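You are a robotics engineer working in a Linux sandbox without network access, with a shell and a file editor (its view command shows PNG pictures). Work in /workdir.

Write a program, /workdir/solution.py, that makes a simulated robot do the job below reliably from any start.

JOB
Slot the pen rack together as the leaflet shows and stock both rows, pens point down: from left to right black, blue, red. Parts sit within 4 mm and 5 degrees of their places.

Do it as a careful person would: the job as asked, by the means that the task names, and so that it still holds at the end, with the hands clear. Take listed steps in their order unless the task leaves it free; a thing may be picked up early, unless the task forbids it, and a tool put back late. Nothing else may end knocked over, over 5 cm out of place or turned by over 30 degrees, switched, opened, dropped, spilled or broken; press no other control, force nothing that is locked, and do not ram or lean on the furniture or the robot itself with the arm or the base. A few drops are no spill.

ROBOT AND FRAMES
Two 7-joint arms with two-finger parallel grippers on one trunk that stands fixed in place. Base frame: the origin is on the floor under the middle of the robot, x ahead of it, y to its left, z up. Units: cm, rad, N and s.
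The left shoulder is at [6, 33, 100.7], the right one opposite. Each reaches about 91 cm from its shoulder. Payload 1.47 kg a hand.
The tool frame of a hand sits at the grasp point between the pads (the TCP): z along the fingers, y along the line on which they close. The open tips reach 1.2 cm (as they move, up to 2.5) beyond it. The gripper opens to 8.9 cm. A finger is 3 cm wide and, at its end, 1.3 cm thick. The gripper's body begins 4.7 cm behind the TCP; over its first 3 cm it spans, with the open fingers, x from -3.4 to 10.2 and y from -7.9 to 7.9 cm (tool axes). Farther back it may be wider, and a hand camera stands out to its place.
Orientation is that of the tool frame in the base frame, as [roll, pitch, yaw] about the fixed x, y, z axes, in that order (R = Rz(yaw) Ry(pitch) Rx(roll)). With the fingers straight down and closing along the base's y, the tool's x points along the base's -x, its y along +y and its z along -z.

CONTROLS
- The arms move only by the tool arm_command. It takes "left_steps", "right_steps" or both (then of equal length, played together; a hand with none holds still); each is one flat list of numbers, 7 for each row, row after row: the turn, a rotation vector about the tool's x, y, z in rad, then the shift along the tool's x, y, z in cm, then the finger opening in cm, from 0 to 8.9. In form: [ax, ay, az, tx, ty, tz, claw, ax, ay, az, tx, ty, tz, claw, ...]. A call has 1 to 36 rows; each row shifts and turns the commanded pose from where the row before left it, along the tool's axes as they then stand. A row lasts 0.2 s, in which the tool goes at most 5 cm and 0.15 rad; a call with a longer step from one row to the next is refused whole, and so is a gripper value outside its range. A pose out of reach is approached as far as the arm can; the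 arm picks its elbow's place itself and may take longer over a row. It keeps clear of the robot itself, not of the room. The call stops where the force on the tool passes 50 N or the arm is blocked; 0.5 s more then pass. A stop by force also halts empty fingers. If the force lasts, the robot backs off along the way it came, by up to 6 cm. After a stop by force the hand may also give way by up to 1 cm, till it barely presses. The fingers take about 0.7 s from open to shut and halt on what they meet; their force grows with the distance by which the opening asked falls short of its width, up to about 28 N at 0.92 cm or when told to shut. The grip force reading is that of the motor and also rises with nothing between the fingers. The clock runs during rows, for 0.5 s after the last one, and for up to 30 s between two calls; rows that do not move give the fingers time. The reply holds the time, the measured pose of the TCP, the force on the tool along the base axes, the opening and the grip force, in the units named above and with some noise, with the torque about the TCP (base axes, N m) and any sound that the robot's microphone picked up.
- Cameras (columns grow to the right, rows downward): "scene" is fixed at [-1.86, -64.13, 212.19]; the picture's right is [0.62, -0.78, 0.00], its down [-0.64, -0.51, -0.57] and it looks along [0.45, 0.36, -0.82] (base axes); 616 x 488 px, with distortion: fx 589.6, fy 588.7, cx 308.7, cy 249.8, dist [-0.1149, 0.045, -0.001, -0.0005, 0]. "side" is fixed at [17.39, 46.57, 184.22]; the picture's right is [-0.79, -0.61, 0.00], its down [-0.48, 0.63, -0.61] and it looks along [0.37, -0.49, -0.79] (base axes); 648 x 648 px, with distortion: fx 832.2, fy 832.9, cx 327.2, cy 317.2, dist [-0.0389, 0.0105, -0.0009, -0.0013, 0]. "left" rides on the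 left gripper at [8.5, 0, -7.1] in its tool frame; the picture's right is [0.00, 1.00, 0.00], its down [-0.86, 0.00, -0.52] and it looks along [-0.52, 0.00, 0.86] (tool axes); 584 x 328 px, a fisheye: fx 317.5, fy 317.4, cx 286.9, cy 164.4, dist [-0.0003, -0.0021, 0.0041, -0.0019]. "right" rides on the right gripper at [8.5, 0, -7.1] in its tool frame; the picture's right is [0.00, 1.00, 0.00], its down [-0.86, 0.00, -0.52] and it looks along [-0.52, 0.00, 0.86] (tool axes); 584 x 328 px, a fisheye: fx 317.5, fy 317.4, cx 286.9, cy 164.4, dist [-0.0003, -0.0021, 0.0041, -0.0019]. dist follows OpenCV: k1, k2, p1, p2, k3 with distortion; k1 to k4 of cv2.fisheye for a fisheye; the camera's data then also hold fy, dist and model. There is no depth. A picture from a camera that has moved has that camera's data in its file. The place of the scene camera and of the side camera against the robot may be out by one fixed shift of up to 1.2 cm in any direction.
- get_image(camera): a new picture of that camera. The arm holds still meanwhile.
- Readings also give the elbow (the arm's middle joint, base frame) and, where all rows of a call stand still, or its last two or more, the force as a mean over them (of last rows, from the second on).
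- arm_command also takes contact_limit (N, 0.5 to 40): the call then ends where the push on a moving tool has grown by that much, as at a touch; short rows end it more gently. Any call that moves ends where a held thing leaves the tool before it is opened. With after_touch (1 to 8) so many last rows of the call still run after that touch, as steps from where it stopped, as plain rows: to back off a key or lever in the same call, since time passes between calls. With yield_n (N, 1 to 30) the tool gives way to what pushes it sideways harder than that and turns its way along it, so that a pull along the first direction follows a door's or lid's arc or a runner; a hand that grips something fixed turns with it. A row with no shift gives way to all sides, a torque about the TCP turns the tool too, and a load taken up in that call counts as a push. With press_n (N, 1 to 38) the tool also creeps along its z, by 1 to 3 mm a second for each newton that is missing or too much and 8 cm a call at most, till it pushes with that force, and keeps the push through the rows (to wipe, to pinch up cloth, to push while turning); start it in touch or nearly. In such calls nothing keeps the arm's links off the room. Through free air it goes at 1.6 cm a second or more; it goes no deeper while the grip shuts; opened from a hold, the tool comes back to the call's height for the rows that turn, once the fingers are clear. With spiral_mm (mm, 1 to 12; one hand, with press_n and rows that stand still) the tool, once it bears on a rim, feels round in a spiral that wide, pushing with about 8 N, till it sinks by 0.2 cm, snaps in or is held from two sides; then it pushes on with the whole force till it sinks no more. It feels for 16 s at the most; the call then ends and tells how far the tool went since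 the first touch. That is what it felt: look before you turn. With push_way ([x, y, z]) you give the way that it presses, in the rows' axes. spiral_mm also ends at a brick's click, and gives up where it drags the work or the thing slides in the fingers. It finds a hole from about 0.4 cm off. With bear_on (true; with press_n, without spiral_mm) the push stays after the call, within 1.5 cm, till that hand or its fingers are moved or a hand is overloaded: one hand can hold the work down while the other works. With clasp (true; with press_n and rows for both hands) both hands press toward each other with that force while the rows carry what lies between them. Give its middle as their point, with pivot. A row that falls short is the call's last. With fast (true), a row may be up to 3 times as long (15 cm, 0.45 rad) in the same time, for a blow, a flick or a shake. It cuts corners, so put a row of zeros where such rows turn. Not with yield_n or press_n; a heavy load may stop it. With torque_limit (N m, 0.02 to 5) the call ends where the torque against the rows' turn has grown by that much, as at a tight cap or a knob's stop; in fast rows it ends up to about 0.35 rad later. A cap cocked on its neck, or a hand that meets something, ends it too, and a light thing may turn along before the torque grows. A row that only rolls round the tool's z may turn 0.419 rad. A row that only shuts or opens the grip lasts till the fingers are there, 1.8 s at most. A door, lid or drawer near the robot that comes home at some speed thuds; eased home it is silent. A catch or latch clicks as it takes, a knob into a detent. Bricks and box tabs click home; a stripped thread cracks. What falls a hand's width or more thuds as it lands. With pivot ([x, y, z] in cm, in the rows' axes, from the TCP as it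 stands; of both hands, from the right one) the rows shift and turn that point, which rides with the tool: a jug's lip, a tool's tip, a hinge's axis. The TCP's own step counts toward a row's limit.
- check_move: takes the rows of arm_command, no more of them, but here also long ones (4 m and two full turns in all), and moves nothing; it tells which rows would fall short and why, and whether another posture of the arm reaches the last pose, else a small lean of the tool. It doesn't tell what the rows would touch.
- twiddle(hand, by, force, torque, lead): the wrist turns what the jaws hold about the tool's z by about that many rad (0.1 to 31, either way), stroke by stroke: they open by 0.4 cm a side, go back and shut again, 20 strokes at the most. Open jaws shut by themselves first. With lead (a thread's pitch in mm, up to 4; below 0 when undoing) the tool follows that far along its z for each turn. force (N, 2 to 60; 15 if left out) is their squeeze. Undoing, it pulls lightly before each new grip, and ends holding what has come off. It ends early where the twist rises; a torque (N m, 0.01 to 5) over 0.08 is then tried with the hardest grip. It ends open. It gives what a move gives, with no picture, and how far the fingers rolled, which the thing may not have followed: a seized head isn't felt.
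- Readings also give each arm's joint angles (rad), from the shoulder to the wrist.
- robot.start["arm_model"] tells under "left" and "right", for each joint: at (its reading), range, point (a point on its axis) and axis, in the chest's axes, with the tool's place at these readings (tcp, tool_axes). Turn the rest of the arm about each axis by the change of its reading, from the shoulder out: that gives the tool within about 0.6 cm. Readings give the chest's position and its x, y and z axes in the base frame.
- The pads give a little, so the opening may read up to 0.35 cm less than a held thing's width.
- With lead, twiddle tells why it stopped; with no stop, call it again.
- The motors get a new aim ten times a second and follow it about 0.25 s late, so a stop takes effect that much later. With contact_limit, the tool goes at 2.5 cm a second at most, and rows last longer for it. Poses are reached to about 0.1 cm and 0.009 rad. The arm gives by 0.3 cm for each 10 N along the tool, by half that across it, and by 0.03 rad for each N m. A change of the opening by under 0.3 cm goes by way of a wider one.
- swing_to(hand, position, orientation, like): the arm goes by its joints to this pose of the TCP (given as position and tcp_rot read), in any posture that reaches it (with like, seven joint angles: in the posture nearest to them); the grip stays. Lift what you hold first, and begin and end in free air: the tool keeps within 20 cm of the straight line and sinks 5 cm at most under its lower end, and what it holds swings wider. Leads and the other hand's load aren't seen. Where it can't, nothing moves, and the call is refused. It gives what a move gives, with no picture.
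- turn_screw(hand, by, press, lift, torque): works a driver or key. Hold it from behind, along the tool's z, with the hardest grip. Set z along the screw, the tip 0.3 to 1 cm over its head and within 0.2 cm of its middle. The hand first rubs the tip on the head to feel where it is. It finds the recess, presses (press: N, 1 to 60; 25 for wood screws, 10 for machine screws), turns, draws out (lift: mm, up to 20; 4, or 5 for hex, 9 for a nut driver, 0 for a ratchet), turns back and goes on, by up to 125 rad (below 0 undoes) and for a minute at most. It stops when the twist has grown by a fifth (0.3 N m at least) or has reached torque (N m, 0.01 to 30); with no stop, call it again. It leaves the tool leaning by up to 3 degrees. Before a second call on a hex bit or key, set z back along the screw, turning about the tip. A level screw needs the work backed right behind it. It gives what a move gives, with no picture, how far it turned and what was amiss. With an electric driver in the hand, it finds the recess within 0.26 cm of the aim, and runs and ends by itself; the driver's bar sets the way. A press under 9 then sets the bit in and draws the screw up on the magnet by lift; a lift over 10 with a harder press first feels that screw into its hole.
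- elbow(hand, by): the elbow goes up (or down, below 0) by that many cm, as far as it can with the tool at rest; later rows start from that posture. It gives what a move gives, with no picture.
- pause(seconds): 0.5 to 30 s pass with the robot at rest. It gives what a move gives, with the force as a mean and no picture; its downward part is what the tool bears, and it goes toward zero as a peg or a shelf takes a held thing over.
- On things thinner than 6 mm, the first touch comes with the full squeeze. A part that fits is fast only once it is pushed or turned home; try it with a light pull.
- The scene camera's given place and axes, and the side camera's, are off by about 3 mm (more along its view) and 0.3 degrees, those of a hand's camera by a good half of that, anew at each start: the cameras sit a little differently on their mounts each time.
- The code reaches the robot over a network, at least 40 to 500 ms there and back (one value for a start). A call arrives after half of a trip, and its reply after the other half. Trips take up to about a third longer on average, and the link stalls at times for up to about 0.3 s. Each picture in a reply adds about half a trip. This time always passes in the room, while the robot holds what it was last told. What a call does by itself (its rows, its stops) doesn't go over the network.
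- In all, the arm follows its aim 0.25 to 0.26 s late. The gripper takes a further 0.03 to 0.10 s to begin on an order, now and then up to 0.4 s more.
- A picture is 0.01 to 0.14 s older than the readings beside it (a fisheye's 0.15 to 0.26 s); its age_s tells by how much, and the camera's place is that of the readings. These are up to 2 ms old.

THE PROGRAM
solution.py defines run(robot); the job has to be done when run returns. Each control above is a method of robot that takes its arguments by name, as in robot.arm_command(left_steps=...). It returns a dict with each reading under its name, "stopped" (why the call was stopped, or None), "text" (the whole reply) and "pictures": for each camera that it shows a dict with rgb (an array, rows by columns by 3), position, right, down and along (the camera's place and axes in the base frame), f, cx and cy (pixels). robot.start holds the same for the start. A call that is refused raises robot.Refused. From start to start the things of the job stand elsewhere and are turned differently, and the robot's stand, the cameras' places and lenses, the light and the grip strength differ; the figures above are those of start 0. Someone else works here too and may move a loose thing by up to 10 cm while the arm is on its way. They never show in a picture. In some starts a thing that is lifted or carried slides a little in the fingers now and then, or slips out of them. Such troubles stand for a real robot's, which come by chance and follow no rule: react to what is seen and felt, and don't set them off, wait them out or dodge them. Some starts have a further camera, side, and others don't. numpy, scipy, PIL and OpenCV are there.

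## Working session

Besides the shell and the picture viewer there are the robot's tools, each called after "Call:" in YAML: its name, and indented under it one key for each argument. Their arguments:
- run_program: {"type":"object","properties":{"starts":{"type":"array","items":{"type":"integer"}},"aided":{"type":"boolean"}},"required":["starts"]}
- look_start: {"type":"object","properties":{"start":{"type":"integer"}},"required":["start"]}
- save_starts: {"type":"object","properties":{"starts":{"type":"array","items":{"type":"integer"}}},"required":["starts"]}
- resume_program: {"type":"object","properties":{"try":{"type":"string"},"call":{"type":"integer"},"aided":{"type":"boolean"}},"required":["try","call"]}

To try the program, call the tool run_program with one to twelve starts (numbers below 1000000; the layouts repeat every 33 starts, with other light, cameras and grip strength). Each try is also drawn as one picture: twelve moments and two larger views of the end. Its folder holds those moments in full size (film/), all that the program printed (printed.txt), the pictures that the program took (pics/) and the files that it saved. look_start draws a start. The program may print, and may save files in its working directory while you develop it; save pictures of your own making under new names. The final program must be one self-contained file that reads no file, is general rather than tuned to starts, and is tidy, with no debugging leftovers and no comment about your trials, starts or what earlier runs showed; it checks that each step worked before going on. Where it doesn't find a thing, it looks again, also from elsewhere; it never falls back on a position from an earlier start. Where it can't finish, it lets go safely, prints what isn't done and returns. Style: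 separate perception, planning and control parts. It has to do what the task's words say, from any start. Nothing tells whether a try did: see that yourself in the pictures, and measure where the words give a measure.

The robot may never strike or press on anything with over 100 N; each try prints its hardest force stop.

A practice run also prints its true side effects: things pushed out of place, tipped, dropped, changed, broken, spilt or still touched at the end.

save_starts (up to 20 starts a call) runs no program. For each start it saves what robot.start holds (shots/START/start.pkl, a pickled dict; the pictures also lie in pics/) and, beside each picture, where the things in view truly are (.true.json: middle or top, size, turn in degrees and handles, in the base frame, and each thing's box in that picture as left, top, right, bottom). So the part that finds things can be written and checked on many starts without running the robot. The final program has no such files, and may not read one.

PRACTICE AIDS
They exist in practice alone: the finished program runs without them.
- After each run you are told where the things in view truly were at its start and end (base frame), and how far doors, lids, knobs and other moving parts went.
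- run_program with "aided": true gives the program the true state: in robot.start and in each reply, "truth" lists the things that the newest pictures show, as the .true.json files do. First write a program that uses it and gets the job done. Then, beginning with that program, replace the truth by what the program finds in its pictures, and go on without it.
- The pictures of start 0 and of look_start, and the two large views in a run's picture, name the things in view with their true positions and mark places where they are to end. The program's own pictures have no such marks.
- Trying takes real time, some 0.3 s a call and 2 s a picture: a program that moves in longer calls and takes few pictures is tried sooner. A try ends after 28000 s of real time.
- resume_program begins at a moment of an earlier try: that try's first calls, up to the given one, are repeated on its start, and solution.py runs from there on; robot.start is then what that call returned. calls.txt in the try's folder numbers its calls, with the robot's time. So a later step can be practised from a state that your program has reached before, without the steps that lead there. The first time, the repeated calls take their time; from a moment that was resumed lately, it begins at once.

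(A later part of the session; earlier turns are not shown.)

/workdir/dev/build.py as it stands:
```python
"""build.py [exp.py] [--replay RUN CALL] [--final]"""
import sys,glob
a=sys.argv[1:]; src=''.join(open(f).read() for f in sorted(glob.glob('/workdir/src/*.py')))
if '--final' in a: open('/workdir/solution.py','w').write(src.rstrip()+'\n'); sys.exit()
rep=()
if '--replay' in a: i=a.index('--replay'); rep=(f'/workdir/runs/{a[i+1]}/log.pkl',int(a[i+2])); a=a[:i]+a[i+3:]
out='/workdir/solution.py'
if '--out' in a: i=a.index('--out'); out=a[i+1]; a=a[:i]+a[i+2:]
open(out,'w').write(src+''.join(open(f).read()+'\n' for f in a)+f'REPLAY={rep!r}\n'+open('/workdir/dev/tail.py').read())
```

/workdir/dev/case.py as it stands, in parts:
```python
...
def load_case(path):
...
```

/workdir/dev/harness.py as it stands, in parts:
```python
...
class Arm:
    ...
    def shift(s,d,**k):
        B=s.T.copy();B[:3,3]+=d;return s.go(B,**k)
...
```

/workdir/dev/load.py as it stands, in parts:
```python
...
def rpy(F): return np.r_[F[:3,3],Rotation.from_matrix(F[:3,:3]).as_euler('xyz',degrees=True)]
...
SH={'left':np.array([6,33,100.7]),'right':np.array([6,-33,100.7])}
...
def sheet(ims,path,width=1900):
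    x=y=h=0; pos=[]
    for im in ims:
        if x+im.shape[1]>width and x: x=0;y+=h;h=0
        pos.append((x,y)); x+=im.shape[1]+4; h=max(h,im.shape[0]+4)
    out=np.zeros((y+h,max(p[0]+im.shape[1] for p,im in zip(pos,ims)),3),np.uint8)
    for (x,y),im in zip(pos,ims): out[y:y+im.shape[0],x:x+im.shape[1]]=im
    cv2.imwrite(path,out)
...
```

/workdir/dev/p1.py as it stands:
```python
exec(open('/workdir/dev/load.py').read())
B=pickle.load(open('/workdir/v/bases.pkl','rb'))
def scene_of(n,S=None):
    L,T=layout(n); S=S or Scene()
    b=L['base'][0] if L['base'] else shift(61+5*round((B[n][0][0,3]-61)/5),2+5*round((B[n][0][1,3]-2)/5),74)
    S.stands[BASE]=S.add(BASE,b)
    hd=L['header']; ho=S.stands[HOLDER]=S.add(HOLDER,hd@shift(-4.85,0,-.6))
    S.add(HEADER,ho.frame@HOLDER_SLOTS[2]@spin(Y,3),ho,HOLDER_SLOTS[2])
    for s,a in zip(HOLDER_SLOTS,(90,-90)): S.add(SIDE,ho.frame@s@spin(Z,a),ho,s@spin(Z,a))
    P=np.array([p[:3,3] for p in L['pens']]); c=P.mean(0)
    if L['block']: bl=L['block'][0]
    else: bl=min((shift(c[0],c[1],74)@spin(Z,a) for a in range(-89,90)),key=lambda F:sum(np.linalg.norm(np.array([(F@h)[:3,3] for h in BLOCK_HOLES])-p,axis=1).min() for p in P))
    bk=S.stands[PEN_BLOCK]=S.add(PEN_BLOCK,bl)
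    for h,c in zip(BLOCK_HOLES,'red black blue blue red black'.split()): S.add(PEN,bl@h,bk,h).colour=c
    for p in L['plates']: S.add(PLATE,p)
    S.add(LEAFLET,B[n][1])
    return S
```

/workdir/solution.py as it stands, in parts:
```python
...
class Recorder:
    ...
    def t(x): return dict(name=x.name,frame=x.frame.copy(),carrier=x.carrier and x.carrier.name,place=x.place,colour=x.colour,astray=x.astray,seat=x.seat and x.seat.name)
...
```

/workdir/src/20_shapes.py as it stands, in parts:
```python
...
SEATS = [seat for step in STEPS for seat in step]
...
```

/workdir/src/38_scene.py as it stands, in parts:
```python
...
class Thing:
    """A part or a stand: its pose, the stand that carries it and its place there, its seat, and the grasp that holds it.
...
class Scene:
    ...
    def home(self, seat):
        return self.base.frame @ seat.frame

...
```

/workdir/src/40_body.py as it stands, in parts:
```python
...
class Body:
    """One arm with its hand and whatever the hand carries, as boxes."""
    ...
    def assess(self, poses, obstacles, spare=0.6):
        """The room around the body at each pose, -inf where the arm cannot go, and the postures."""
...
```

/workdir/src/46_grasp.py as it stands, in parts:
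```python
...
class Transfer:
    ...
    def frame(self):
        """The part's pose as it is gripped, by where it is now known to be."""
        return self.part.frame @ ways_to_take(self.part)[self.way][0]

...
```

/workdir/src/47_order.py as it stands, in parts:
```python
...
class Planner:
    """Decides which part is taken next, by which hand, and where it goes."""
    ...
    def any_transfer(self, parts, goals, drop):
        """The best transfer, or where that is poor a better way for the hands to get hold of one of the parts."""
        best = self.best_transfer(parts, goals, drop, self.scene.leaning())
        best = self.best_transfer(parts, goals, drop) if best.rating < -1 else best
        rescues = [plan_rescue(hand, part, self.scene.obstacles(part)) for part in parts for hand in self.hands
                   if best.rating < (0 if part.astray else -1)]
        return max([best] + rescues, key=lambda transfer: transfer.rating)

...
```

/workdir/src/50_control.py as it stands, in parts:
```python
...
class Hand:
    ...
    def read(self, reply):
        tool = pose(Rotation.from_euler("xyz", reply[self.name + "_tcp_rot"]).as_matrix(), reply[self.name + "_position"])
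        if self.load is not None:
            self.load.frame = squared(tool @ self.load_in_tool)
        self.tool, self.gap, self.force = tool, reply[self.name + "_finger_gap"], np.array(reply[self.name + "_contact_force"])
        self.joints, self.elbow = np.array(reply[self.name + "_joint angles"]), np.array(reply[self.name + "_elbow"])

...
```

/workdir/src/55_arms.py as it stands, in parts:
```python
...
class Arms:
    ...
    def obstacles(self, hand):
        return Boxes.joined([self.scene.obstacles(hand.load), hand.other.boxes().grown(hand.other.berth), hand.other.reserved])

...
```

```bash
cd /workdir; cat > dev/s2.py <<'E'
exec(open('/workdir/dev/case.py').read())
class H:
    def __init__(s,n): s.name=n; s.shoulder=SH[n]; s.failures=[]
def after(p):
    S,V,kind,d=load_case(p); t=d['after']['things'][-1]
    part=Thing(kind[0],t['frame'],None,None,kind[1],True); S.things.append(part); return S,part,d
if __name__=='__main__':
  for p in [p for a in sys.argv[1:] for p in sorted(glob.glob('/workdir/'+a))]:
    S,part,d=after(p)
    if not d['result'] or not d['after']['things'][-1]['astray']: continue
    P=Planner(S,[H('left'),H('right')]); seat=next(s for s in SEATS if s.kind==part.kind); t=time.time()
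    tr=P.any_transfer([part],[S.home(seat)],seat.hover)
    room=Body(tr.hand.shoulder,tr.grasp.opening).assess(tr.tool,S.obstacles(part))[0]
    print(p[9:],part.name,rpy(part.frame@shift(*part.shape.middle)),'->',tr.hand.name,round(tr.rating,2),rpy(tr.tool),'w',tr.grasp.width,tr.grasp.opening,tr.grasp.regular,'room',room,tr.lift,f'{time.time()-t:.0f}s')
E
OMP_NUM_THREADS=1 python3 dev/s2.py 'cases/*/search*'; for i in 0 1 2 3 4 5; do echo == $i; cat runs/024_start$i/printed.txt | head; done
```

```text
cases/024_start0/search_0094.pkl side panel [ 61.65  15.04  76.25  90.84  -0.13 108.74] -> left -inf [ 65.49  15.69  76.19 -89.16  -0.13 108.74] w 0.5 2.4 True room [-inf] None 2s
cases/024_start2/search_0090.pkl header [75.14 23.57 80.81  0.32  6.76 -2.37] -> left -inf [  75.32   19.04   83.91 -173.14    9.61   88.78] w 0.5 6.0 True room [-inf] None 1s
cases/024_start3/search_0094.pkl side panel [61.43 13.01 79.98 30.16 -0.06 82.9 ] -> right -0.33 [  62.2     8.     82.36 -140.55  -37.74   56.2 ] w 0.5 1.7 False room [1.07] [-2.68  1.11  3.44] 0s
cases/024_start3/search_0187.pkl side panel [ 77.37  -0.78  76.    90.27   0.1  177.67] -> right -0.52 [ 81.92  -2.22  78.44 179.61 -45.1   -2.06] w 6.38 7.779999999999999 False room [2.74] [0.  0.  4.5] 0s
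cases/024_start4/search_0091.pkl pen [ 61.42 -25.28  74.48  -0.   -88.84 164.7 ] -> left -0.91 [ 57.66 -24.25  77.1  180.   -31.16 -15.3 ] w 1.1 2.5 False room [0.45] [0.  0.  4.5] 1s
cases/024_start4/search_0128.pkl pen [ 61.39 -25.3   74.53  -0.   -89.67 165.59] -> left -0.85 [ 57.65 -24.34  77.2  180.   -30.33 -14.41] w 1.1 2.5 False room [0.53] [0.  0.  4.5] 1s
cases/024_start4/search_0166.pkl pen [ 62.07 -22.92  74.51   0.   -89.89 164.35] -> right -2.98 [ 57.53 -21.64  77.08 180.    14.89 -15.65] w 1.1 2.5 False room [-0.35] [ 0.09 -0.89  4.41] 1s
cases/024_start4/search_0206.pkl pen [ 62.22 -22.54  74.42 180.   -88.71 -14.59] -> left -inf [  65.81  -23.48   75.17 -180.    -51.29  165.41] w 1.1 2.1 True room [-inf] None 1s
== 0
testing left side panel
no grasp [ 57.75  12.65  76.31  90.84  -0.13 108.74]
== 1
testing black pen of the back row
solution.py:2315: UserWarning: Gimbal lock detected. Setting third angle to zero since it is not possible to uniquely determine all angles.
  self.grip(transfer)
T: the fingers met something on the way to the pen
T: the pen has left the right hand
recovered 1 passes 2 fails
recovered 1 passes 0 fails
== 2
testing header
T: the header has left the left hand
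no grasp [74.41 23.64 74.6   0.32  6.76 -2.37]
== 3
testing right side panel
recovered 2 passes 0 fails
recovered 1 passes 0 fails
== 4
testing blue pen of the back row
solution.py:2315: UserWarning: Gimbal lock detected. Setting third angle to zero since it is not possible to uniquely determine all angles.
  self.grip(transfer)
T: the fingers did not close on the pen
T: the fingers did not close on the pen
T: the fingers did not close on the pen
no grasp [ 55.73 -20.85  74.57 180.   -88.71 -14.59]
== 5
testing front hole plate
not found
```

```bash
cd /workdir; cat > /tmp/t.py <<'E'
exec(open('/workdir/dev/case.py').read())
S,V,kind,d=load_case('/workdir/cases/024_start0/search_0094.pkl')
S2,V2,kind,d=load_case('/workdir/cases/024_start4/search_0206.pkl')
sheet([np.clip(v.image[...,::-1],0,255).astype(np.uint8) for v in [V[0],V[4],V[5],V2[2],V2[4],V2[5]]],'/workdir/v/a.png',1800)
E
OMP_NUM_THREADS=1 python3 /tmp/t.py; grep -n "pick\|gripped\| at \|TROUBLE\|FOUND" runs/024_start4/notes.txt | cut -c1-200
```

```text
72:[57 118s] pick pen right 1.48 [ -0.34   0.    10.66 180.   -15.     0.  ] 1.1 True None
83:[66 131s] at [ 0.03  0.06 -0.08 -0.02 -0.01 -0.28] False
84:[67 132s] gripped 1.05 [-0.1 -0.4 -0.3] [ 0.03  0.06 -0.08 -0.02 -0.01 -0.28]
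116:[91 172s] FOUND pen blue [ 54.95 -23.51  74.35  -0.   -88.84 164.7 ] astray True None None
117:[91 172s] pick pen right -0.45 [  2.27  -0.     5.2    0.   -90.     0.  ] 1.1 False [0.  0.  4.5]
129:[104 204s] at [-0.04 -0.08 -0.15 -0.17 -0.14 -0.04] True
131:[106 206s] gripped 0.0 [-0.9 -0.2  0.3] [ 0.05 -0.01 -0.55 -0.05 -0.14 -0.04]
133:[108 212s] TROUBLE the fingers did not close on the pen
163:[128 241s] FOUND pen blue [ 54.89 -23.63  74.49  -0.   -89.67 165.59] astray True None None
164:[128 241s] pick pen right -0.82 [   2.58   -0.      4.39 -180.    -75.    180.  ] 1.1 False [0.  0.  4.5]
176:[141 267s] at [-0.05  0.01 -0.19  0.01 -0.13  0.07] True
177:[143 269s] gripped 0.0 [-0.3 -0.2  1.7] [-0.06 -0.02 -0.33  0.13 -0.13  0.07]
179:[145 275s] TROUBLE the fingers did not close on the pen
210:[166 309s] FOUND pen blue [ 55.61 -21.11  74.5    0.   -89.89 164.35] astray True None None
214:[169 322s] pick pen right -0.99 [   2.58   -0.      1.99 -180.    -75.    180.  ] 1.1 False [-0.11 -0.67  4.45]
226:[182 347s] at [-0.03 -0.   -0.19  0.13 -0.   -0.08] True
227:[184 349s] gripped 0.0 [ 0.5 -0.8  5.3] [-0.01 -0.05 -0.56  0.18  0.16 -0.12]
229:[186 355s] TROUBLE the fingers did not close on the pen
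259:[206 386s] FOUND pen blue [ 55.73 -20.85  74.57 180.   -88.71 -14.59] astray True None None
```

View /workdir/v/a.png

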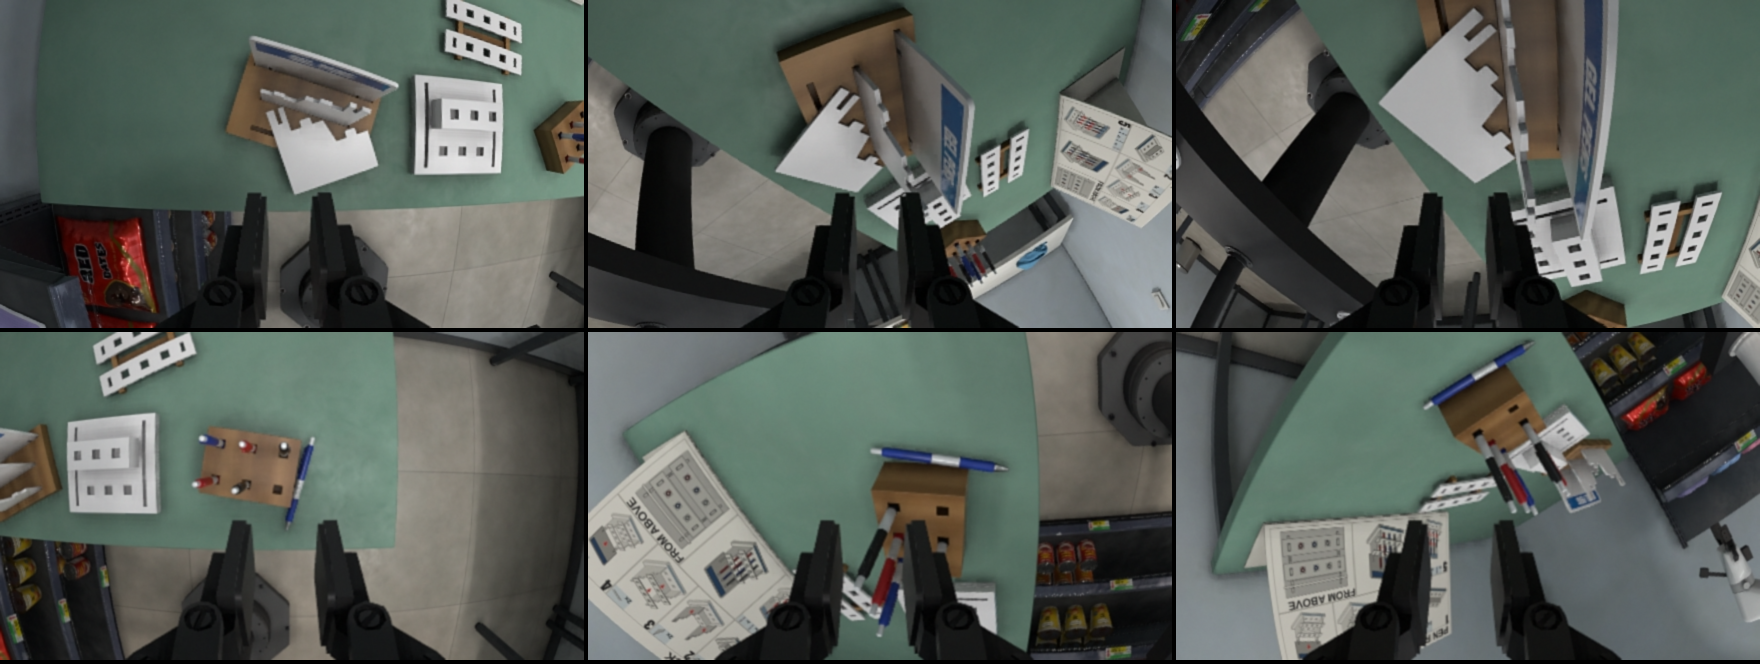

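```bash
cd /workdir; for d in runs/02[0-5]_start*; do f=$d/notes.txt; [ -f $f ] || f=$d/printed.txt; grep -h -B3 "has left the" $f 2>/dev/null | grep -v "^--" | tail -8 | cut -c1-170 | sed "s|^|${d#runs/} |" ; done | head -90
```

```text
020_start14 [93 173s] TROUBLE the left arm fell short of its goal
020_start14 [94 175s] l arm_c {'contact_limit': 8.0} [61.31  8.63 88.28] F [ 0.6 -0.8 -0.6] gap 0.49 
020_start14 [96 178s] l arm_c {} [ 61.74  15.85 105.35] F [-1.4  1.1  2.4] gap 0.0 heard: thud | stopped in row 10 (left hand): the held thing left the tool; the commanded pose is no
020_start14 [96 178s] TROUBLE the side panel has left the left hand
020_start8 [406 718s] at [-0.03 -0.08 -0.04 -0.16  0.18 -0.2 ]
020_start8 [407 720s] gripped 1.35 [ 0.3 -0.2  0.2] [-0.04 -0.08 -0.03 -0.23  0.18 -0.2 ]
020_start8 [410 727s] r arm_c {} [49.33 -1.88 97.95] F [0.  1.5 0. ] gap 0.0 heard: thud, thud, thud | stopped in row 15 (right hand): the held thing left the tool; the commanded po
020_start8 [410 727s] TROUBLE the pen has left the right hand
022_start1 [83 177s] at [ 0.1  -0.13 -0.01  0.01 -0.03  0.12]
022_start1 [84 178s] gripped 0.5 [ 0.7 -0.1  0.2] [ 0.09 -0.13 -0.03 -0.04 -0.03 -0.17]
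022_start1 [85 181s] l arm_c {} [56.94 29.   88.83] F [ 0.  -0.1  0.6] gap 0.0 stopped in row 10 (left hand): the held thing left the tool; the commanded pose is now the measured on
022_start1 [85 181s] TROUBLE the side panel has left the left hand
023_start37 [419 748s] gripped 0.53 [-1.2 -0.5 -0.2] [-0.01 -0.03 -0.06 -0.11  0.1   0.03]
023_start37 [421 751s] measure header [68.94 31.76 80.27  2.28  0.12 18.41] d [ 0.    0.38 -0.07  2.28  0.03 -0.16] 32 32 0.86
023_start37 [423 754s] l arm_c {} [ 69.96  26.15 101.95] F [-0.8 -0.6  0.7] gap 0.02 stopped in row 7 (left hand): the held thing left the tool; the commanded pose is now the measure
023_start37 [423 754s] TROUBLE the header has left the left hand
023_start39 [69 132s] gripped 3.98 [-1.3  0.3 -0.6] [ 0.16  0.11 -0.04 -0.21 -0.01 -0.07]
023_start39 [71 135s] measure hole plate [85.77 -3.54 80.48  0.07 -0.07  0.04] d [ 0.03 -0.01 -0.11  0.22 -0.06 -0.05] 115 118 0.93
023_start39 [73 146s] l arm_c {} [ 56.24 -14.93  86.05] F [ 0.   0.4 -2.1] gap 0.0 heard: thud | stopped in row 25 (left hand): the held thing left the tool; the commanded pose is no
023_start39 [73 146s] TROUBLE the hole plate has left the left hand
023_start54 [71 157s] r travel 2 [  74.47  -39.31   81.3  -179.68  -53.17   79.53] q [-0.66  1.24  0.65  0.94  0.31  1.26 -1.87]
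023_start54 [72 157s] measure hole plate [ 74.61 -38.54  78.91  -0.04   0.29  79.62] d [ 0.02 -0.04 -0.19 -0.13  0.36 -0.22] 90 90 0.95
023_start54 [73 160s] r arm_c {'contact_limit': 3.0} [ 74.32 -39.25  77.44] F [ 0.  -0.5  0.6] gap 5.3 
023_start54 [73 160s] TROUBLE the hole plate has left the right hand
024_start1 [138 305s] at [ 0.   -0.   -0.23 -0.08  0.01 -0.26] True
024_start1 [140 308s] gripped 0.87 [0.3 0.1 0.4] [ 0.11  0.03 -0.29 -0.08  0.01 -0.26]
024_start1 [141 309s] r arm_c {'contact_limit': 10.0} [ 69.31 -20.14  77.78] F [ 0.5 -0.2  0.2] gap 0.0 stopped in row 5 (right hand): the held thing left the tool; the commanded po
024_start1 [141 309s] TROUBLE the pen has left the right hand
024_start2 [66 132s] at [-0.05  0.03  0.05 -0.03  0.03 -0.04] False
024_start2 [67 133s] gripped 0.5 [-0.4 -0.5  0.2] [-0.03  0.03  0.04  0.08  0.03  0.07]
024_start2 [68 136s] l arm_c {} [74.62 24.93 91.68] F [ 0.1 -0.4  0.5] gap 0.0 stopped in row 11 (left hand): the held thing left the tool; the commanded pose is now the measured on
024_start2 [68 136s] TROUBLE the header has left the left hand
025_start30 [75 163s] r travel 1 [  64.66  -26.36   95.65 -140.09    3.78  -32.2 ] q [-0.23  0.25  0.17  1.92  0.83  0.85 -0.01]
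025_start30 [76 163s] measure base [61.02  2.04 73.97  0.1   0.01 -0.42] d [ 0.06  0.04 -0.02 -0.05 -0.    0.1 ] 346 392 0.87
025_start30 [76 163s] measure side panel [61.02 -4.46 79.75  0.26  0.62 -0.94] d [ 0.16  0.07  0.06  0.13  0.54 -0.24] 203 234 0.85
025_start30 [77 165s] TROUBLE the side panel has left the left hand
025_start30 [316 976s] at [ 0.08  0.04 -0.09 -0.24  0.04  0.2 ] False
025_start30 [317 978s] gripped 5.77 [ 0.3 -1.2 -0.1] [ 0.09  0.04 -0.1  -0.24  0.04  0.2 ]
025_start30 [318 980s] l arm_c {'contact_limit': 10.0} [82.   26.4  79.21] F [-0.5  0.5  0.1] gap 0.02 stopped in row 9 (left hand): the held thing left the tool; the commanded pose 
025_start30 [318 980s] TROUBLE the hole plate has left the left hand
025_start41 [442 706s] at [-0.06  0.    0.08  0.04  0.09 -0.1 ] False
025_start41 [443 707s] gripped 1.27 [-0.5  0.2 -0.3] [-0.05  0.    0.07 -0.02  0.09 -0.1 ]
025_start41 [446 718s] r arm_c {} [56.47 -1.38 94.79] F [ 0.1 -0.4  0. ] gap 0.03 heard: thud, thud, thud | stopped in row 25 (right hand): the held thing left the tool; the commande
025_start41 [446 718s] TROUBLE the pen has left the right hand
025_start42 [109 203s] at [-0.   -0.06  0.03 -0.06 -0.01  0.16] False
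025_start42 [110 204s] gripped 0.51 [-1.  -0.2 -0.2] [ 0.01 -0.05  0.05  0.06 -0.01  0.1 ]
025_start42 [111 207s] l arm_c {} [59.92 35.58 90.92] F [-0.1 -0.5 -0.4] gap 0.01 stopped in row 9 (left hand): the held thing left the tool; the commanded pose is now the measured o
025_start42 [111 207s] TROUBLE the side panel has left the left hand
025_start47 [67 144s] at [ 0.01  0.07  0.01 -0.09 -0.04  0.23] False
025_start47 [68 146s] gripped 0.48 [ 0.2  0.3 -0.2] [ 0.01  0.05  0.03 -0.09 -0.1   0.17]
025_start47 [69 148s] l arm_c {} [54.37 22.84 89.53] F [ 0.  -0.9  0.9] gap 0.0 stopped in row 11 (left hand): the held thing left the tool; the commanded pose is now the measured on
025_start47 [69 148s] TROUBLE the side panel has left the left hand
025_start47 [156 304s] at [-0.03  0.    0.09 -0.28 -0.13 -0.12] False
025_start47 [157 305s] gripped 0.53 [0.3 1.4 1.9] [-0.05  0.   -0.02  0.08  0.15 -0.17]
025_start47 [158 307s] l arm_c {} [58.84 19.12 91.17] F [-0.7 -0.1  0.7] gap 0.0 stopped in row 10 (left hand): the held thing left the tool; the commanded pose is now the measured o
025_start47 [158 307s] TROUBLE the side panel has left the left hand
025_start48 [66 159s] at [ 0.01 -0.02  0.01  0.04 -0.21 -0.04] False
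025_start48 [67 160s] gripped 0.48 [-0.2 -0.2  0.8] [ 0.02 -0.02  0.04  0.04 -0.21 -0.04]
025_start48 [68 163s] l arm_c {} [56.85 24.39 89.06] F [ 0.2  0.7 -0.3] gap 0.01 stopped in row 11 (left hand): the held thing left the tool; the commanded pose is now the measured o
025_start48 [68 163s] TROUBLE the side panel has left the left hand
```

```bash
cd /workdir; OMP_NUM_THREADS=1 python3 dev/dry.py 17 23 && python3 dev/build.py && python3 -c "import ast;ast.parse(open('solution.py').read())"
```

```text
17 ok sim 622 cpu 45 pics 143 calls 248 si:l1.2 si:l0.2 ho:l1.3 ho:l0.8 he:l1.6 pe:r0.9 pe:r0.7 pe:r0.6 pe:r1.1 pe:l1.2 pe:l1.2
23 ok sim 623 cpu 40 pics 143 calls 249 si:l1.0 si:l0.1 ho:r1.4 ho:r0.9 he:l1.3 pe:r1.1 pe:r0.7 pe:r0.7 pe:r1.2 pe:r1.2 pe:r1.2
```

Call:
run_program:
  starts: [50,51,52,53,55,56,57,58,59,60,61,62]
  aided: true

```text
start 50: the program ran to its end; ended at 1123 s after 516 calls; force stops 0; side effects: none; picture: runs/026_start50/film.png
truly, at the start (base frame, cm): side panel middle [52.4, 39.1, 80.8], turned 4.0 degrees; hole plate middle [73.4, 14.3, 75.4], turned -84.0 degrees; side panel middle [56.9, 39.4, 80.8], turned -176.0 degrees; hole plate middle [79.6, 14.9, 75.4], turned -84.0 degrees; header panel middle [61.8, 39.7, 80.8], turned -86.0 degrees; click pen middle [54.1, -7.1, 81.7], turned -71.0 degrees; click pen middle [55.5, -11.0, 81.7], turned -1.0 degrees; click pen middle [56.7, -14.9, 81.7], turned 69.0 degrees; click pen middle [58.5, -5.4, 81.7], turned 139.0 degrees; click pen middle [59.8, -9.5, 81.7], turned -151.0 degrees; click pen middle [61.3, -13.6, 81.7], turned -81.0 degrees; panel holder middle [56.9, 39.4, 75.0], turned -86.0 degrees; pen rack base middle [61.0, 12.0, 76.7],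 turned -90.0 degrees; arm sleeve pack middle [33.0, 80.0, 98.1], turned -6.0 degrees
truly, at the end (base frame, cm): side panel middle [61.0, 5.4, 80.8], turned -90.0 degrees; hole plate middle [62.6, 11.9, 83.6], turned -90.0 degrees; side panel middle [60.9, 18.6, 80.8], turned -90.0 degrees; hole plate middle [57.0, 11.9, 80.2], turned -89.0 degrees; header panel middle [66.0, 11.9, 89.0], turned -90.0 degrees; click pen middle [62.5, 8.1, 85.5], turned -15.0 degrees; click pen middle [56.8, 15.5, 82.1], turned -18.0 degrees; click pen middle [62.4, 11.6, 85.5], turned -9.0 degrees; click pen middle [56.8, 12.2, 82.1], turned 150.0 degrees; click pen middle [57.3, 8.4, 82.1], turned 54.0 degrees; click pen middle [62.7, 15.9, 85.5], turned 158.0 degrees; panel holder middle [56.8, 39.4, 75.0], turned -87.0 degrees; arm sleeve pack middle [33.0, 80.0, 98.1], turned -6.0 degrees
The rack is put together and stocked.

start 51: the program ran to its end; ended at 1202 s after 555 calls; force stops 0; side effects: none; picture: runs/026_start51/film.png
truly, at the start (base frame, cm): side panel middle [62.9, 25.8, 80.8], turned 25.0 degrees; hole plate middle [76.4, -3.3, 75.4], turned -83.0 degrees; side panel middle [67.0, 27.7, 80.8], turned -155.0 degrees; hole plate middle [82.5, -2.5, 75.4], turned -83.0 degrees; header panel middle [71.4, 29.8, 80.8], turned -65.0 degrees; click pen middle [61.1, -11.7, 81.7], turned -89.0 degrees; click pen middle [61.3, -15.8, 81.7], turned -19.0 degrees; click pen middle [61.4, -19.8, 81.7], turned 51.0 degrees; click pen middle [65.8, -11.3, 81.7], turned 121.0 degrees; click pen middle [65.9, -15.6, 81.7], turned -169.0 degrees; click pen middle [66.1, -19.9, 81.7], turned -99.0 degrees; panel holder middle [67.0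, 27.7, 75.0], turned -65.0 degrees; pen rack base middle [61.0, 2.0, 76.7], turned -90.0 degrees
truly, at the end (base frame, cm): side panel middle [60.4, -4.8, 80.8], turned -91.0 degrees; hole plate middle [56.6, 1.9, 80.2], turned -92.0 degrees; side panel middle [60.7, 8.4, 80.8], turned -91.0 degrees; hole plate middle [62.3, 1.8, 83.6], turned -91.0 degrees; header panel middle [65.6, 1.7, 89.0], turned -91.0 degrees; click pen middle [62.0, -2.1, 85.5], turned -30.0 degrees; click pen middle [62.7, 5.6, 85.5], turned -3.0 degrees; click pen middle [62.6, 2.1, 85.5], turned -21.0 degrees; click pen middle [56.4, 2.3, 82.1], turned 57.0 degrees; click pen middle [56.4, -2.0, 82.1], turned -169.0 degrees; click pen middle [56.9, 5.6, 82.1], turned -102.0 degrees; arm sleeve pack middle [33.0, 70.0, 98.1], turned -6.0 degrees; arm sleeve pack middle [17.0, 70.0, 98.1], turned -1.0 degrees
The rack is put together and stocked.

start 52: the program ran to its end; ended at 1856 s after 808 calls; force stops 0; side effects: none; picture: runs/026_start52/film.png
truly, at the start (base frame, cm): side panel middle [62.5, 17.9, 80.8], turned 5.0 degrees; hole plate middle [74.7, -2.6, 75.4], turned -100.0 degrees; side panel middle [67.0, 18.3, 80.8], turned -175.0 degrees; hole plate middle [80.8, -3.7, 75.4], turned -100.0 degrees; header panel middle [71.9, 18.8, 80.8], turned -85.0 degrees; click pen middle [63.0, -19.1, 81.7], turned -81.0 degrees; click pen middle [63.7, -23.2, 81.7], turned -11.0 degrees; click pen middle [64.3, -27.2, 81.7], turned 59.0 degrees; click pen middle [67.6, -18.2, 81.7], turned 129.0 degrees; click pen middle [68.2, -22.5, 81.7], turned -161.0 degrees; click pen middle [69.0, -26.7, 81.7], turned -91.0 degrees; arm sleeve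 pack middle [33.0, 65.0, 98.1], turned -6.0 degrees; pen block middle [66.0, -22.8, 76.5], turned -81.0 degrees; pen rack base middle [61.0, -3.0, 76.7], turned -90.0 degrees; plate rest middle [77.8, -3.2, 74.6], turned -100.0 degrees
truly, at the end (base frame, cm): side panel middle [60.9, -9.6, 80.8], turned -90.0 degrees; hole plate middle [62.5, -3.0, 83.6], turned -90.0 degrees; side panel middle [60.9, 3.6, 80.8], turned -90.0 degrees; hole plate middle [57.0, -3.0, 80.2], turned -90.0 degrees; header panel middle [66.0, -2.9, 89.0], turned -90.0 degrees; click pen middle [62.3, -6.4, 85.5], turned 1.0 degrees; click pen middle [56.7, 0.3, 82.1], turned -46.0 degrees; click pen middle [63.1, -2.9, 85.5], turned -15.0 degrees; click pen middle [56.9, -2.5, 82.1], turned 56.0 degrees; click pen middle [57.3, -6.1, 82.1], turned 53.0 degrees; click pen middle [62.1, 0.2, 85.5], turned 165.0 degrees
Trouble: the red pen of the front row does not go in.
Trouble: the red pen of the back row does not sit in its place.
Trouble: the red pen of the back row does not go in.
The rack is put together and stocked.

start 53: the simulator could not run this start; take another

start 55: the program did not end by itself; ended at 507 s after 278 calls; force stops 0; side effects: none; picture: runs/026_start55/film.png
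truly, at the start (base frame, cm): side panel middle [65.6, 28.5, 80.8], turned 21.0 degrees; hole plate middle [77.9, 4.2, 75.4], turned -92.0 degrees; side panel middle [69.8, 30.1, 80.8], turned -159.0 degrees; hole plate middle [84.1, 3.9, 75.4], turned -92.0 degrees; header panel middle [74.3, 31.9, 80.8], turned -69.0 degrees; click pen middle [59.3, -5.6, 81.7], turned -93.0 degrees; click pen middle [59.2, -9.7, 81.7], turned -23.0 degrees; click pen middle [59.0, -13.7, 81.7], turned 47.0 degrees; click pen middle [64.0, -5.5, 81.7], turned 117.0 degrees; click pen middle [63.7, -9.9, 81.7], turned -173.0 degrees; click pen middle [63.6, -14.2, 81.7], turned -103.0 degrees; pen block middle [61.5, -9.7, 76.5], turned -93.0 degrees; panel holder middle [69.8, 30.1, 75.0], turned -69.0 degrees; arm sleeve pack middle [38.0, 75.0, 98.1], turned -6.0 degrees; pen rack base middle [66.0, 7.0, 76.7], turned -90.0 degrees
truly, at the end (base frame, cm): side panel middle [66.0, 0.4, 80.8], turned -90.0 degrees; hole plate middle [62.0, 7.0, 80.2], turned -90.0 degrees; side panel middle [65.9, 13.6, 80.8], turned -90.0 degrees; hole plate middle [65.1, 61.9, 74.2], turned -10.0 degrees; header panel middle [73.9, 31.7, 80.8], turned -69.0 degrees; click pen middle [59.3, -5.6, 81.7], turned -93.0 degrees; click pen middle [59.2, -9.7, 81.7], turned -23.0 degrees; click pen middle [59.0, -13.7, 81.7], turned 47.0 degrees; click pen middle [64.0, -5.5, 81.7], turned 117.0 degrees; click pen middle [63.7, -9.9, 81.7], turned -173.0 degrees; click pen middle [63.6, -14.2, 81.7], turned -103.0 degrees; panel holder middle [69.8, 30.1, 75.0], turned -69.0 degrees; arm sleeve pack middle [38.0, 75.0, 98.1], turned -6.0 degrees
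Trouble: the plate met something on its way to the table.
Trouble: the hole plate is not where it was.

start 56: the program ran to its end; ended at 1245 s after 587 calls; force stops 0; side effects: none; picture: runs/026_start56/film.png
truly, at the start (base frame, cm): side panel middle [59.6, 18.9, 80.8], turned -9.0 degrees; hole plate middle [75.9, -11.5, 75.4], turned -92.0 degrees; side panel middle [64.0, 18.2, 80.8], turned 171.0 degrees; hole plate middle [82.1, -11.7, 75.4], turned -92.0 degrees; header panel middle [68.8, 17.4, 80.8], turned -99.0 degrees; click pen middle [62.7, -24.4, 81.7], turned -117.0 degrees; click pen middle [60.9, -28.1, 81.7], turned -47.0 degrees; click pen middle [59.0, -31.7, 81.7], turned 23.0 degrees; click pen middle [67.0, -26.3, 81.7], turned 93.0 degrees; click pen middle [65.0, -30.2, 81.7], turned 163.0 degrees; click pen middle [63.1, -34.0, 81.7], turned -127.0 degrees; arm sleeve pack middle [33.0, 65.0, 98.1], turned -6.0 degrees; arm sleeve pack middle [17.0, 65.0, 98.1], turned -1.0 degrees; date bag middle [31.0, 65.6, 65.4], turned 3.0 degrees
truly, at the end (base frame, cm): side panel middle [61.0, -9.6, 80.8], turned -90.0 degrees; hole plate middle [62.7, -2.9, 83.6], turned -90.0 degrees; side panel middle [60.9, 3.6, 80.8], turned -90.0 degrees; hole plate middle [57.1, -3.0, 80.2], turned -90.0 degrees; header panel middle [66.0, -3.0, 89.0], turned -90.0 degrees; click pen middle [63.1, -6.2, 85.5], turned -18.0 degrees; click pen middle [63.0, 0.8, 85.5], turned 12.0 degrees; click pen middle [57.4, -2.6, 82.1], turned 34.0 degrees; click pen middle [62.8, -3.3, 85.5], turned 165.0 degrees; click pen middle [56.7, -6.8, 82.1], turned 162.0 degrees; click pen middle [57.2, 0.4, 82.1], turned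 136.0 degrees; arm sleeve pack middle [33.0, 65.0, 98.1], turned -6.0 degrees; arm sleeve pack middle [17.0, 65.0, 98.1], turned -1.0 degrees; pen block middle [63.2, -29.3, 76.5], turned -117.0 degrees
Trouble: the blue pen of the back row does not go in.
The rack is put together and stocked.

start 57: the simulator could not run this start; take another

start 58: the simulator could not run this start; take another

start 59: the simulator could not run this start; take another

start 60: the program ran to its end; ended at 1175 s after 565 calls; force stops 0; side effects: none; picture: runs/026_start60/film.png
truly, at the start (base frame, cm): side panel middle [63.3, 14.2, 80.8], turned 36.0 degrees; hole plate middle [77.2, -8.8, 75.4], turned -72.0 degrees; side panel middle [66.9, 16.8, 80.8], turned -144.0 degrees; hole plate middle [83.1, -6.9, 75.4], turned -72.0 degrees; header panel middle [70.9, 19.6, 80.8], turned -54.0 degrees; click pen middle [62.3, -24.9, 81.7], turned -52.0 degrees; click pen middle [64.9, -28.0, 81.7], turned 18.0 degrees; click pen middle [67.4, -31.2, 81.7], turned 88.0 degrees; click pen middle [65.9, -21.8, 81.7], turned 158.0 degrees; click pen middle [68.5, -25.2, 81.7], turned -132.0 degrees; click pen middle [71.2, -28.5, 81.7], turned -62.0 degrees; arm sleeve pack middle [33.0, 60.0, 98.1], turned -6.0 degrees; arm sleeve pack middle [17.0, 60.0, 98.1], turned -1.0 degrees; arm sleeve pack middle [1.0, 60.0, 98.1], turned 4.0 degrees; date bag middle [31.0, 60.6, 65.4], turned 3.0 degrees
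truly, at the end (base frame, cm): side panel middle [61.0, -14.6, 80.8], turned -90.0 degrees; hole plate middle [57.0, -8.0, 80.2], turned -90.0 degrees; side panel middle [61.0, -1.4, 80.8], turned -90.0 degrees; hole plate middle [62.7, -8.0, 83.6], turned -90.0 degrees; header panel middle [66.1, -8.0, 89.0], turned -90.0 degrees; click pen middle [63.1, -11.6, 85.5], turned -15.0 degrees; click pen middle [63.1, -4.6, 85.5], turned 38.0 degrees; click pen middle [63.0, -7.6, 85.5], turned 72.0 degrees; click pen middle [56.7, -7.9, 82.1], turned 165.0 degrees; click pen middle [57.1, -11.5, 82.1], turned -125.0 degrees; click pen middle [56.7, -4.1, 82.1], turned 154.0 degrees; arm sleeve pack middle [33.0, 60.0, 98.1], turned -6.0 degrees; arm sleeve pack middle [17.0, 60.0, 98.1], turned -1.0 degrees
Trouble: the blue pen of the back row does not go in.
The rack is put together and stocked.

start 61: the simulator could not run this start; take another

start 62: the program ran to its end; ended at 1131 s after 578 calls; force stops 0; side effects: none; picture: runs/026_start62/film.png
truly, at the start (base frame, cm): side panel middle [60.9, 23.3, 80.8], turned 20.0 degrees; hole plate middle [80.1, 2.4, 75.4], turned -104.0 degrees; side panel middle [65.2, 24.9, 80.8], turned -160.0 degrees; hole plate middle [86.1, 0.9, 75.4], turned -104.0 degrees; header panel middle [69.7, 26.5, 80.8], turned -70.0 degrees; click pen middle [70.4, -20.7, 81.7], turned -109.0 degrees; click pen middle [69.2, -24.6, 81.7], turned -39.0 degrees; click pen middle [67.8, -28.5, 81.7], turned 31.0 degrees; click pen middle [75.0, -22.0, 81.7], turned 101.0 degrees; click pen middle [73.5, -26.1, 81.7], turned 171.0 degrees; click pen middle [72.2, -30.2, 81.7], turned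 -119.0 degrees; arm sleeve pack middle [38.0, 65.0, 98.1], turned -6.0 degrees; arm sleeve pack middle [22.0, 65.0, 98.1], turned -1.0 degrees; arm sleeve pack middle [6.0, 65.0, 98.1], turned 4.0 degrees; date bag middle [36.0, 65.6, 65.4], turned 3.0 degrees
truly, at the end (base frame, cm): side panel middle [66.0, -9.6, 80.8], turned -90.0 degrees; hole plate middle [62.0, -3.0, 80.2], turned -90.0 degrees; side panel middle [65.9, 3.6, 80.8], turned -90.0 degrees; hole plate middle [67.5, -3.0, 83.6], turned -90.0 degrees; header panel middle [71.0, -3.0, 89.0], turned -90.0 degrees; click pen middle [67.9, -7.0, 85.5], turned -59.0 degrees; click pen middle [67.7, 0.3, 85.5], turned -26.0 degrees; click pen middle [67.9, -2.7, 85.5], turned -15.0 degrees; click pen middle [61.6, -2.6, 82.1], turned 150.0 degrees; click pen middle [61.8, -6.8, 82.1], turned 178.0 degrees; click pen middle [61.7, 0.7, 82.1], turned -100.0 degrees; arm sleeve pack middle [38.0, 65.0, 98.1], turned -6.0 degrees; arm sleeve pack middle [22.0, 65.0, 98.1], turned -1.0 degrees; arm sleeve pack middle [6.0, 65.0, 98.1], turned 4.0 degrees
The rack is put together and stocked.
```

```bash
cd /workdir; free -m; cat /sys/fs/cgroup/memory.max /sys/fs/cgroup/memory.peak 2>/dev/null; cat /sys/fs/cgroup/memory.events 2>/dev/null; ls -la runs/026_start5[3578] | head -50; for s in 53 55 57 58 59 61; do echo == $s; tail -n 3 runs/026_start$s/notes.txt | cut -c1-200;  tail -n 3 runs/026_start$s/printed.txt; done; tail -qn1 runs/026*/notes.txt | cut -c1-100
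```

```text
               total        used        free      shared  buff/cache   available
Mem:            3987         368        3389          13         466        3618
Swap:              0           0           0
runs/026_start53:
total 248
drwxr-xr-x   4 agent agent   4096 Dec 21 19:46 .
drwxr-xr-x 125 agent agent   4096 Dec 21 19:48 ..
drwxr-xr-x   2 agent agent  20480 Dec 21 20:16 .link
-rw-r--r--   1 agent agent  54966 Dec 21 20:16 notes.txt
drwxr-xr-x   2 agent agent  12288 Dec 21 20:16 pics
-rw-r--r--   1 agent agent      0 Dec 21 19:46 printed.txt
-rw-r--r--   1 agent agent 149582 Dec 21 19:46 solution.py

runs/026_start55:
total 1528
drwxr-xr-x   4 agent agent    4096 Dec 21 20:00 .
drwxr-xr-x 125 agent agent    4096 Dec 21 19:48 ..
-rw-r--r--   1 agent agent    6282 Jan  1  1970 calls.txt
drwxr-xr-x   2 agent agent    4096 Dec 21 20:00 film
-rw-r--r--   1 agent agent 1345347 Jan  1  1970 film.png
-rw-r--r--   1 agent agent   31852 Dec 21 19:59 notes.txt
drwxr-xr-x   2 agent agent    4096 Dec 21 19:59 pics
-rw-r--r--   1 agent agent     103 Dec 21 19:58 printed.txt
-rw-r--r--   1 agent agent  149582 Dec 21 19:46 solution.py

runs/026_start57:
total 248
drwxr-xr-x   4 agent agent   4096 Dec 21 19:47 .
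drwxr-xr-x 125 agent agent   4096 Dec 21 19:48 ..
drwxr-xr-x   2 agent agent  20480 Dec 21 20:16 .link
-rw-r--r--   1 agent agent  53822 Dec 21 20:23 notes.txt
drwxr-xr-x   2 agent agent  12288 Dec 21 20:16 pics
-rw-r--r--   1 agent agent      0 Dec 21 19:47 printed.txt
-rw-r--r--   1 agent agent 149582 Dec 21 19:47 solution.py

runs/026_start58:
total 228
drwxr-xr-x   4 agent agent   4096 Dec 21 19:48 .
drwxr-xr-x 125 agent agent   4096 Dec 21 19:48 ..
drwxr-xr-x   2 agent agent  20480 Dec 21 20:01 .link
-rw-r--r--   1 agent agent  36416 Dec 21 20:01 notes.txt
drwxr-xr-x   2 agent agent  12288 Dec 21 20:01 pics
-rw-r--r--   1 agent agent      0 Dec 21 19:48 printed.txt
-rw-r--r--   1 agent agent 149582 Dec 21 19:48 solution.py
== 53
[391 801s] measure hole plate [62.54  6.96 83.7  -0.08  0.31  0.44] d [-0.01 -0.01  0.01  0.04  0.18 -0.08] 176 190 0.9
[391 801s] measure side panel [60.93 13.59 74.61  0.09 -0.05  0.05] d [-0.02  0.    0.01 -0.04  0.07  0.01] 87 104 0.8
[391 801s] measure side panel [61.    0.36 74.63  0.08 -0.09  0.09] d [-0.   -0.01  0.02  0.15  0.    0.26] 74 95 0.74
== 55
[274 502s] l travel 1 [  69.03   62.76   94.31 -164.38  -14.9     9.11] q [-0.07  0.62 -0.43  1.42  0.06  0.83 -0.23]
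[277 507s] trim [0.29 0.05 0.21] [ 0.19  0.2  -0.18]
[277 507s] l travel 1 [  65.82   50.02   94.99 -168.79   36.1   -90.81] q [ 0.15  0.36 -0.3   1.8  -0.68  0.81 -1.34]
Trouble: the plate met something on its way to the table.
Trouble: the hole plate is not where it was.
== 57
[384 711s] SEATED blue pen of the back row
[386 711s] measure base [65.9  -3.09 74.    0.   -0.    0.05] d [ 0.   -0.01 -0.   -0.   -0.   -0.01] 678 891 0.76
[386 711s] measure hole plate [61.83 -3.13 80.29 -0.06 -0.2   0.19] d [ 0.02  0.05  0.04  0.07 -0.18 -0.06] 121 142 0.82
== 58
[287 505s] measure hole plate [62.56  1.97 83.69 -0.01  0.06  0.74] d [-0.02  0.03 -0.    0.03 -0.04  0.44] 247 262 0.93
[287 505s] measure side panel [60.92  8.58 74.62  0.21 -0.07  0.  ] d [ 0.03  0.    0.02 -0.23 -0.11 -0.08] 55 69 0.74
[287 505s] measure side panel [61.   -4.62 74.61  0.19  0.26 -0.06] d [ 0.01 -0.01  0.01 -0.22  0.03 -0.01] 76 95 0.76
== 59
[376 707s] r arm_c {'contact_limit': 3.0} [ 56.45 -32.39  87.99] F [ 0.  -0.1  0. ] gap 2.13 
[376 707s] at [-0.09  0.07  0.06  0.11  0.04  0.21] False
[377 709s] gripped 1.02 [-0.2 -0.6 -0.1] [-0.13  0.08  0.05  0.12  0.21  0.21]
== 61
[278 459s] measure header [65.99 11.93 82.78 -0.14  0.22  0.05] d [-0.05 -0.01 -0.07 -0.2   0.   -0.02] 135 167 0.78
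[278 459s] depths [2.06 2.01]
[281 465s] SEATED header
[516 1123s] cpu 187
[555 1202s] cpu 235
[808 1856s] cpu 348
[391 801s] measure side panel [61.    0.36 74.63  0.08 -0.09  0.09] d [-0.   -0.01  0.02  0.15  0.  
[277 507s] l travel 1 [  65.82   50.02   94.99 -168.79   36.1   -90.81] q [ 0.15  0.36 -0.3   1.8  -
[587 1245s] cpu 230
[386 711s] measure hole plate [61.83 -3.13 80.29 -0.06 -0.2   0.19] d [ 0.02  0.05  0.04  0.07 -0.18
[287 505s] measure side panel [61.   -4.62 74.61  0.19  0.26 -0.06] d [ 0.01 -0.01  0.01 -0.22  0.03
[377 709s] gripped 1.02 [-0.2 -0.6 -0.1] [-0.13  0.08  0.05  0.12  0.21  0.21]
[565 1174s] cpu 215
[281 465s] SEATED header
[578 1131s] cpu 235
```

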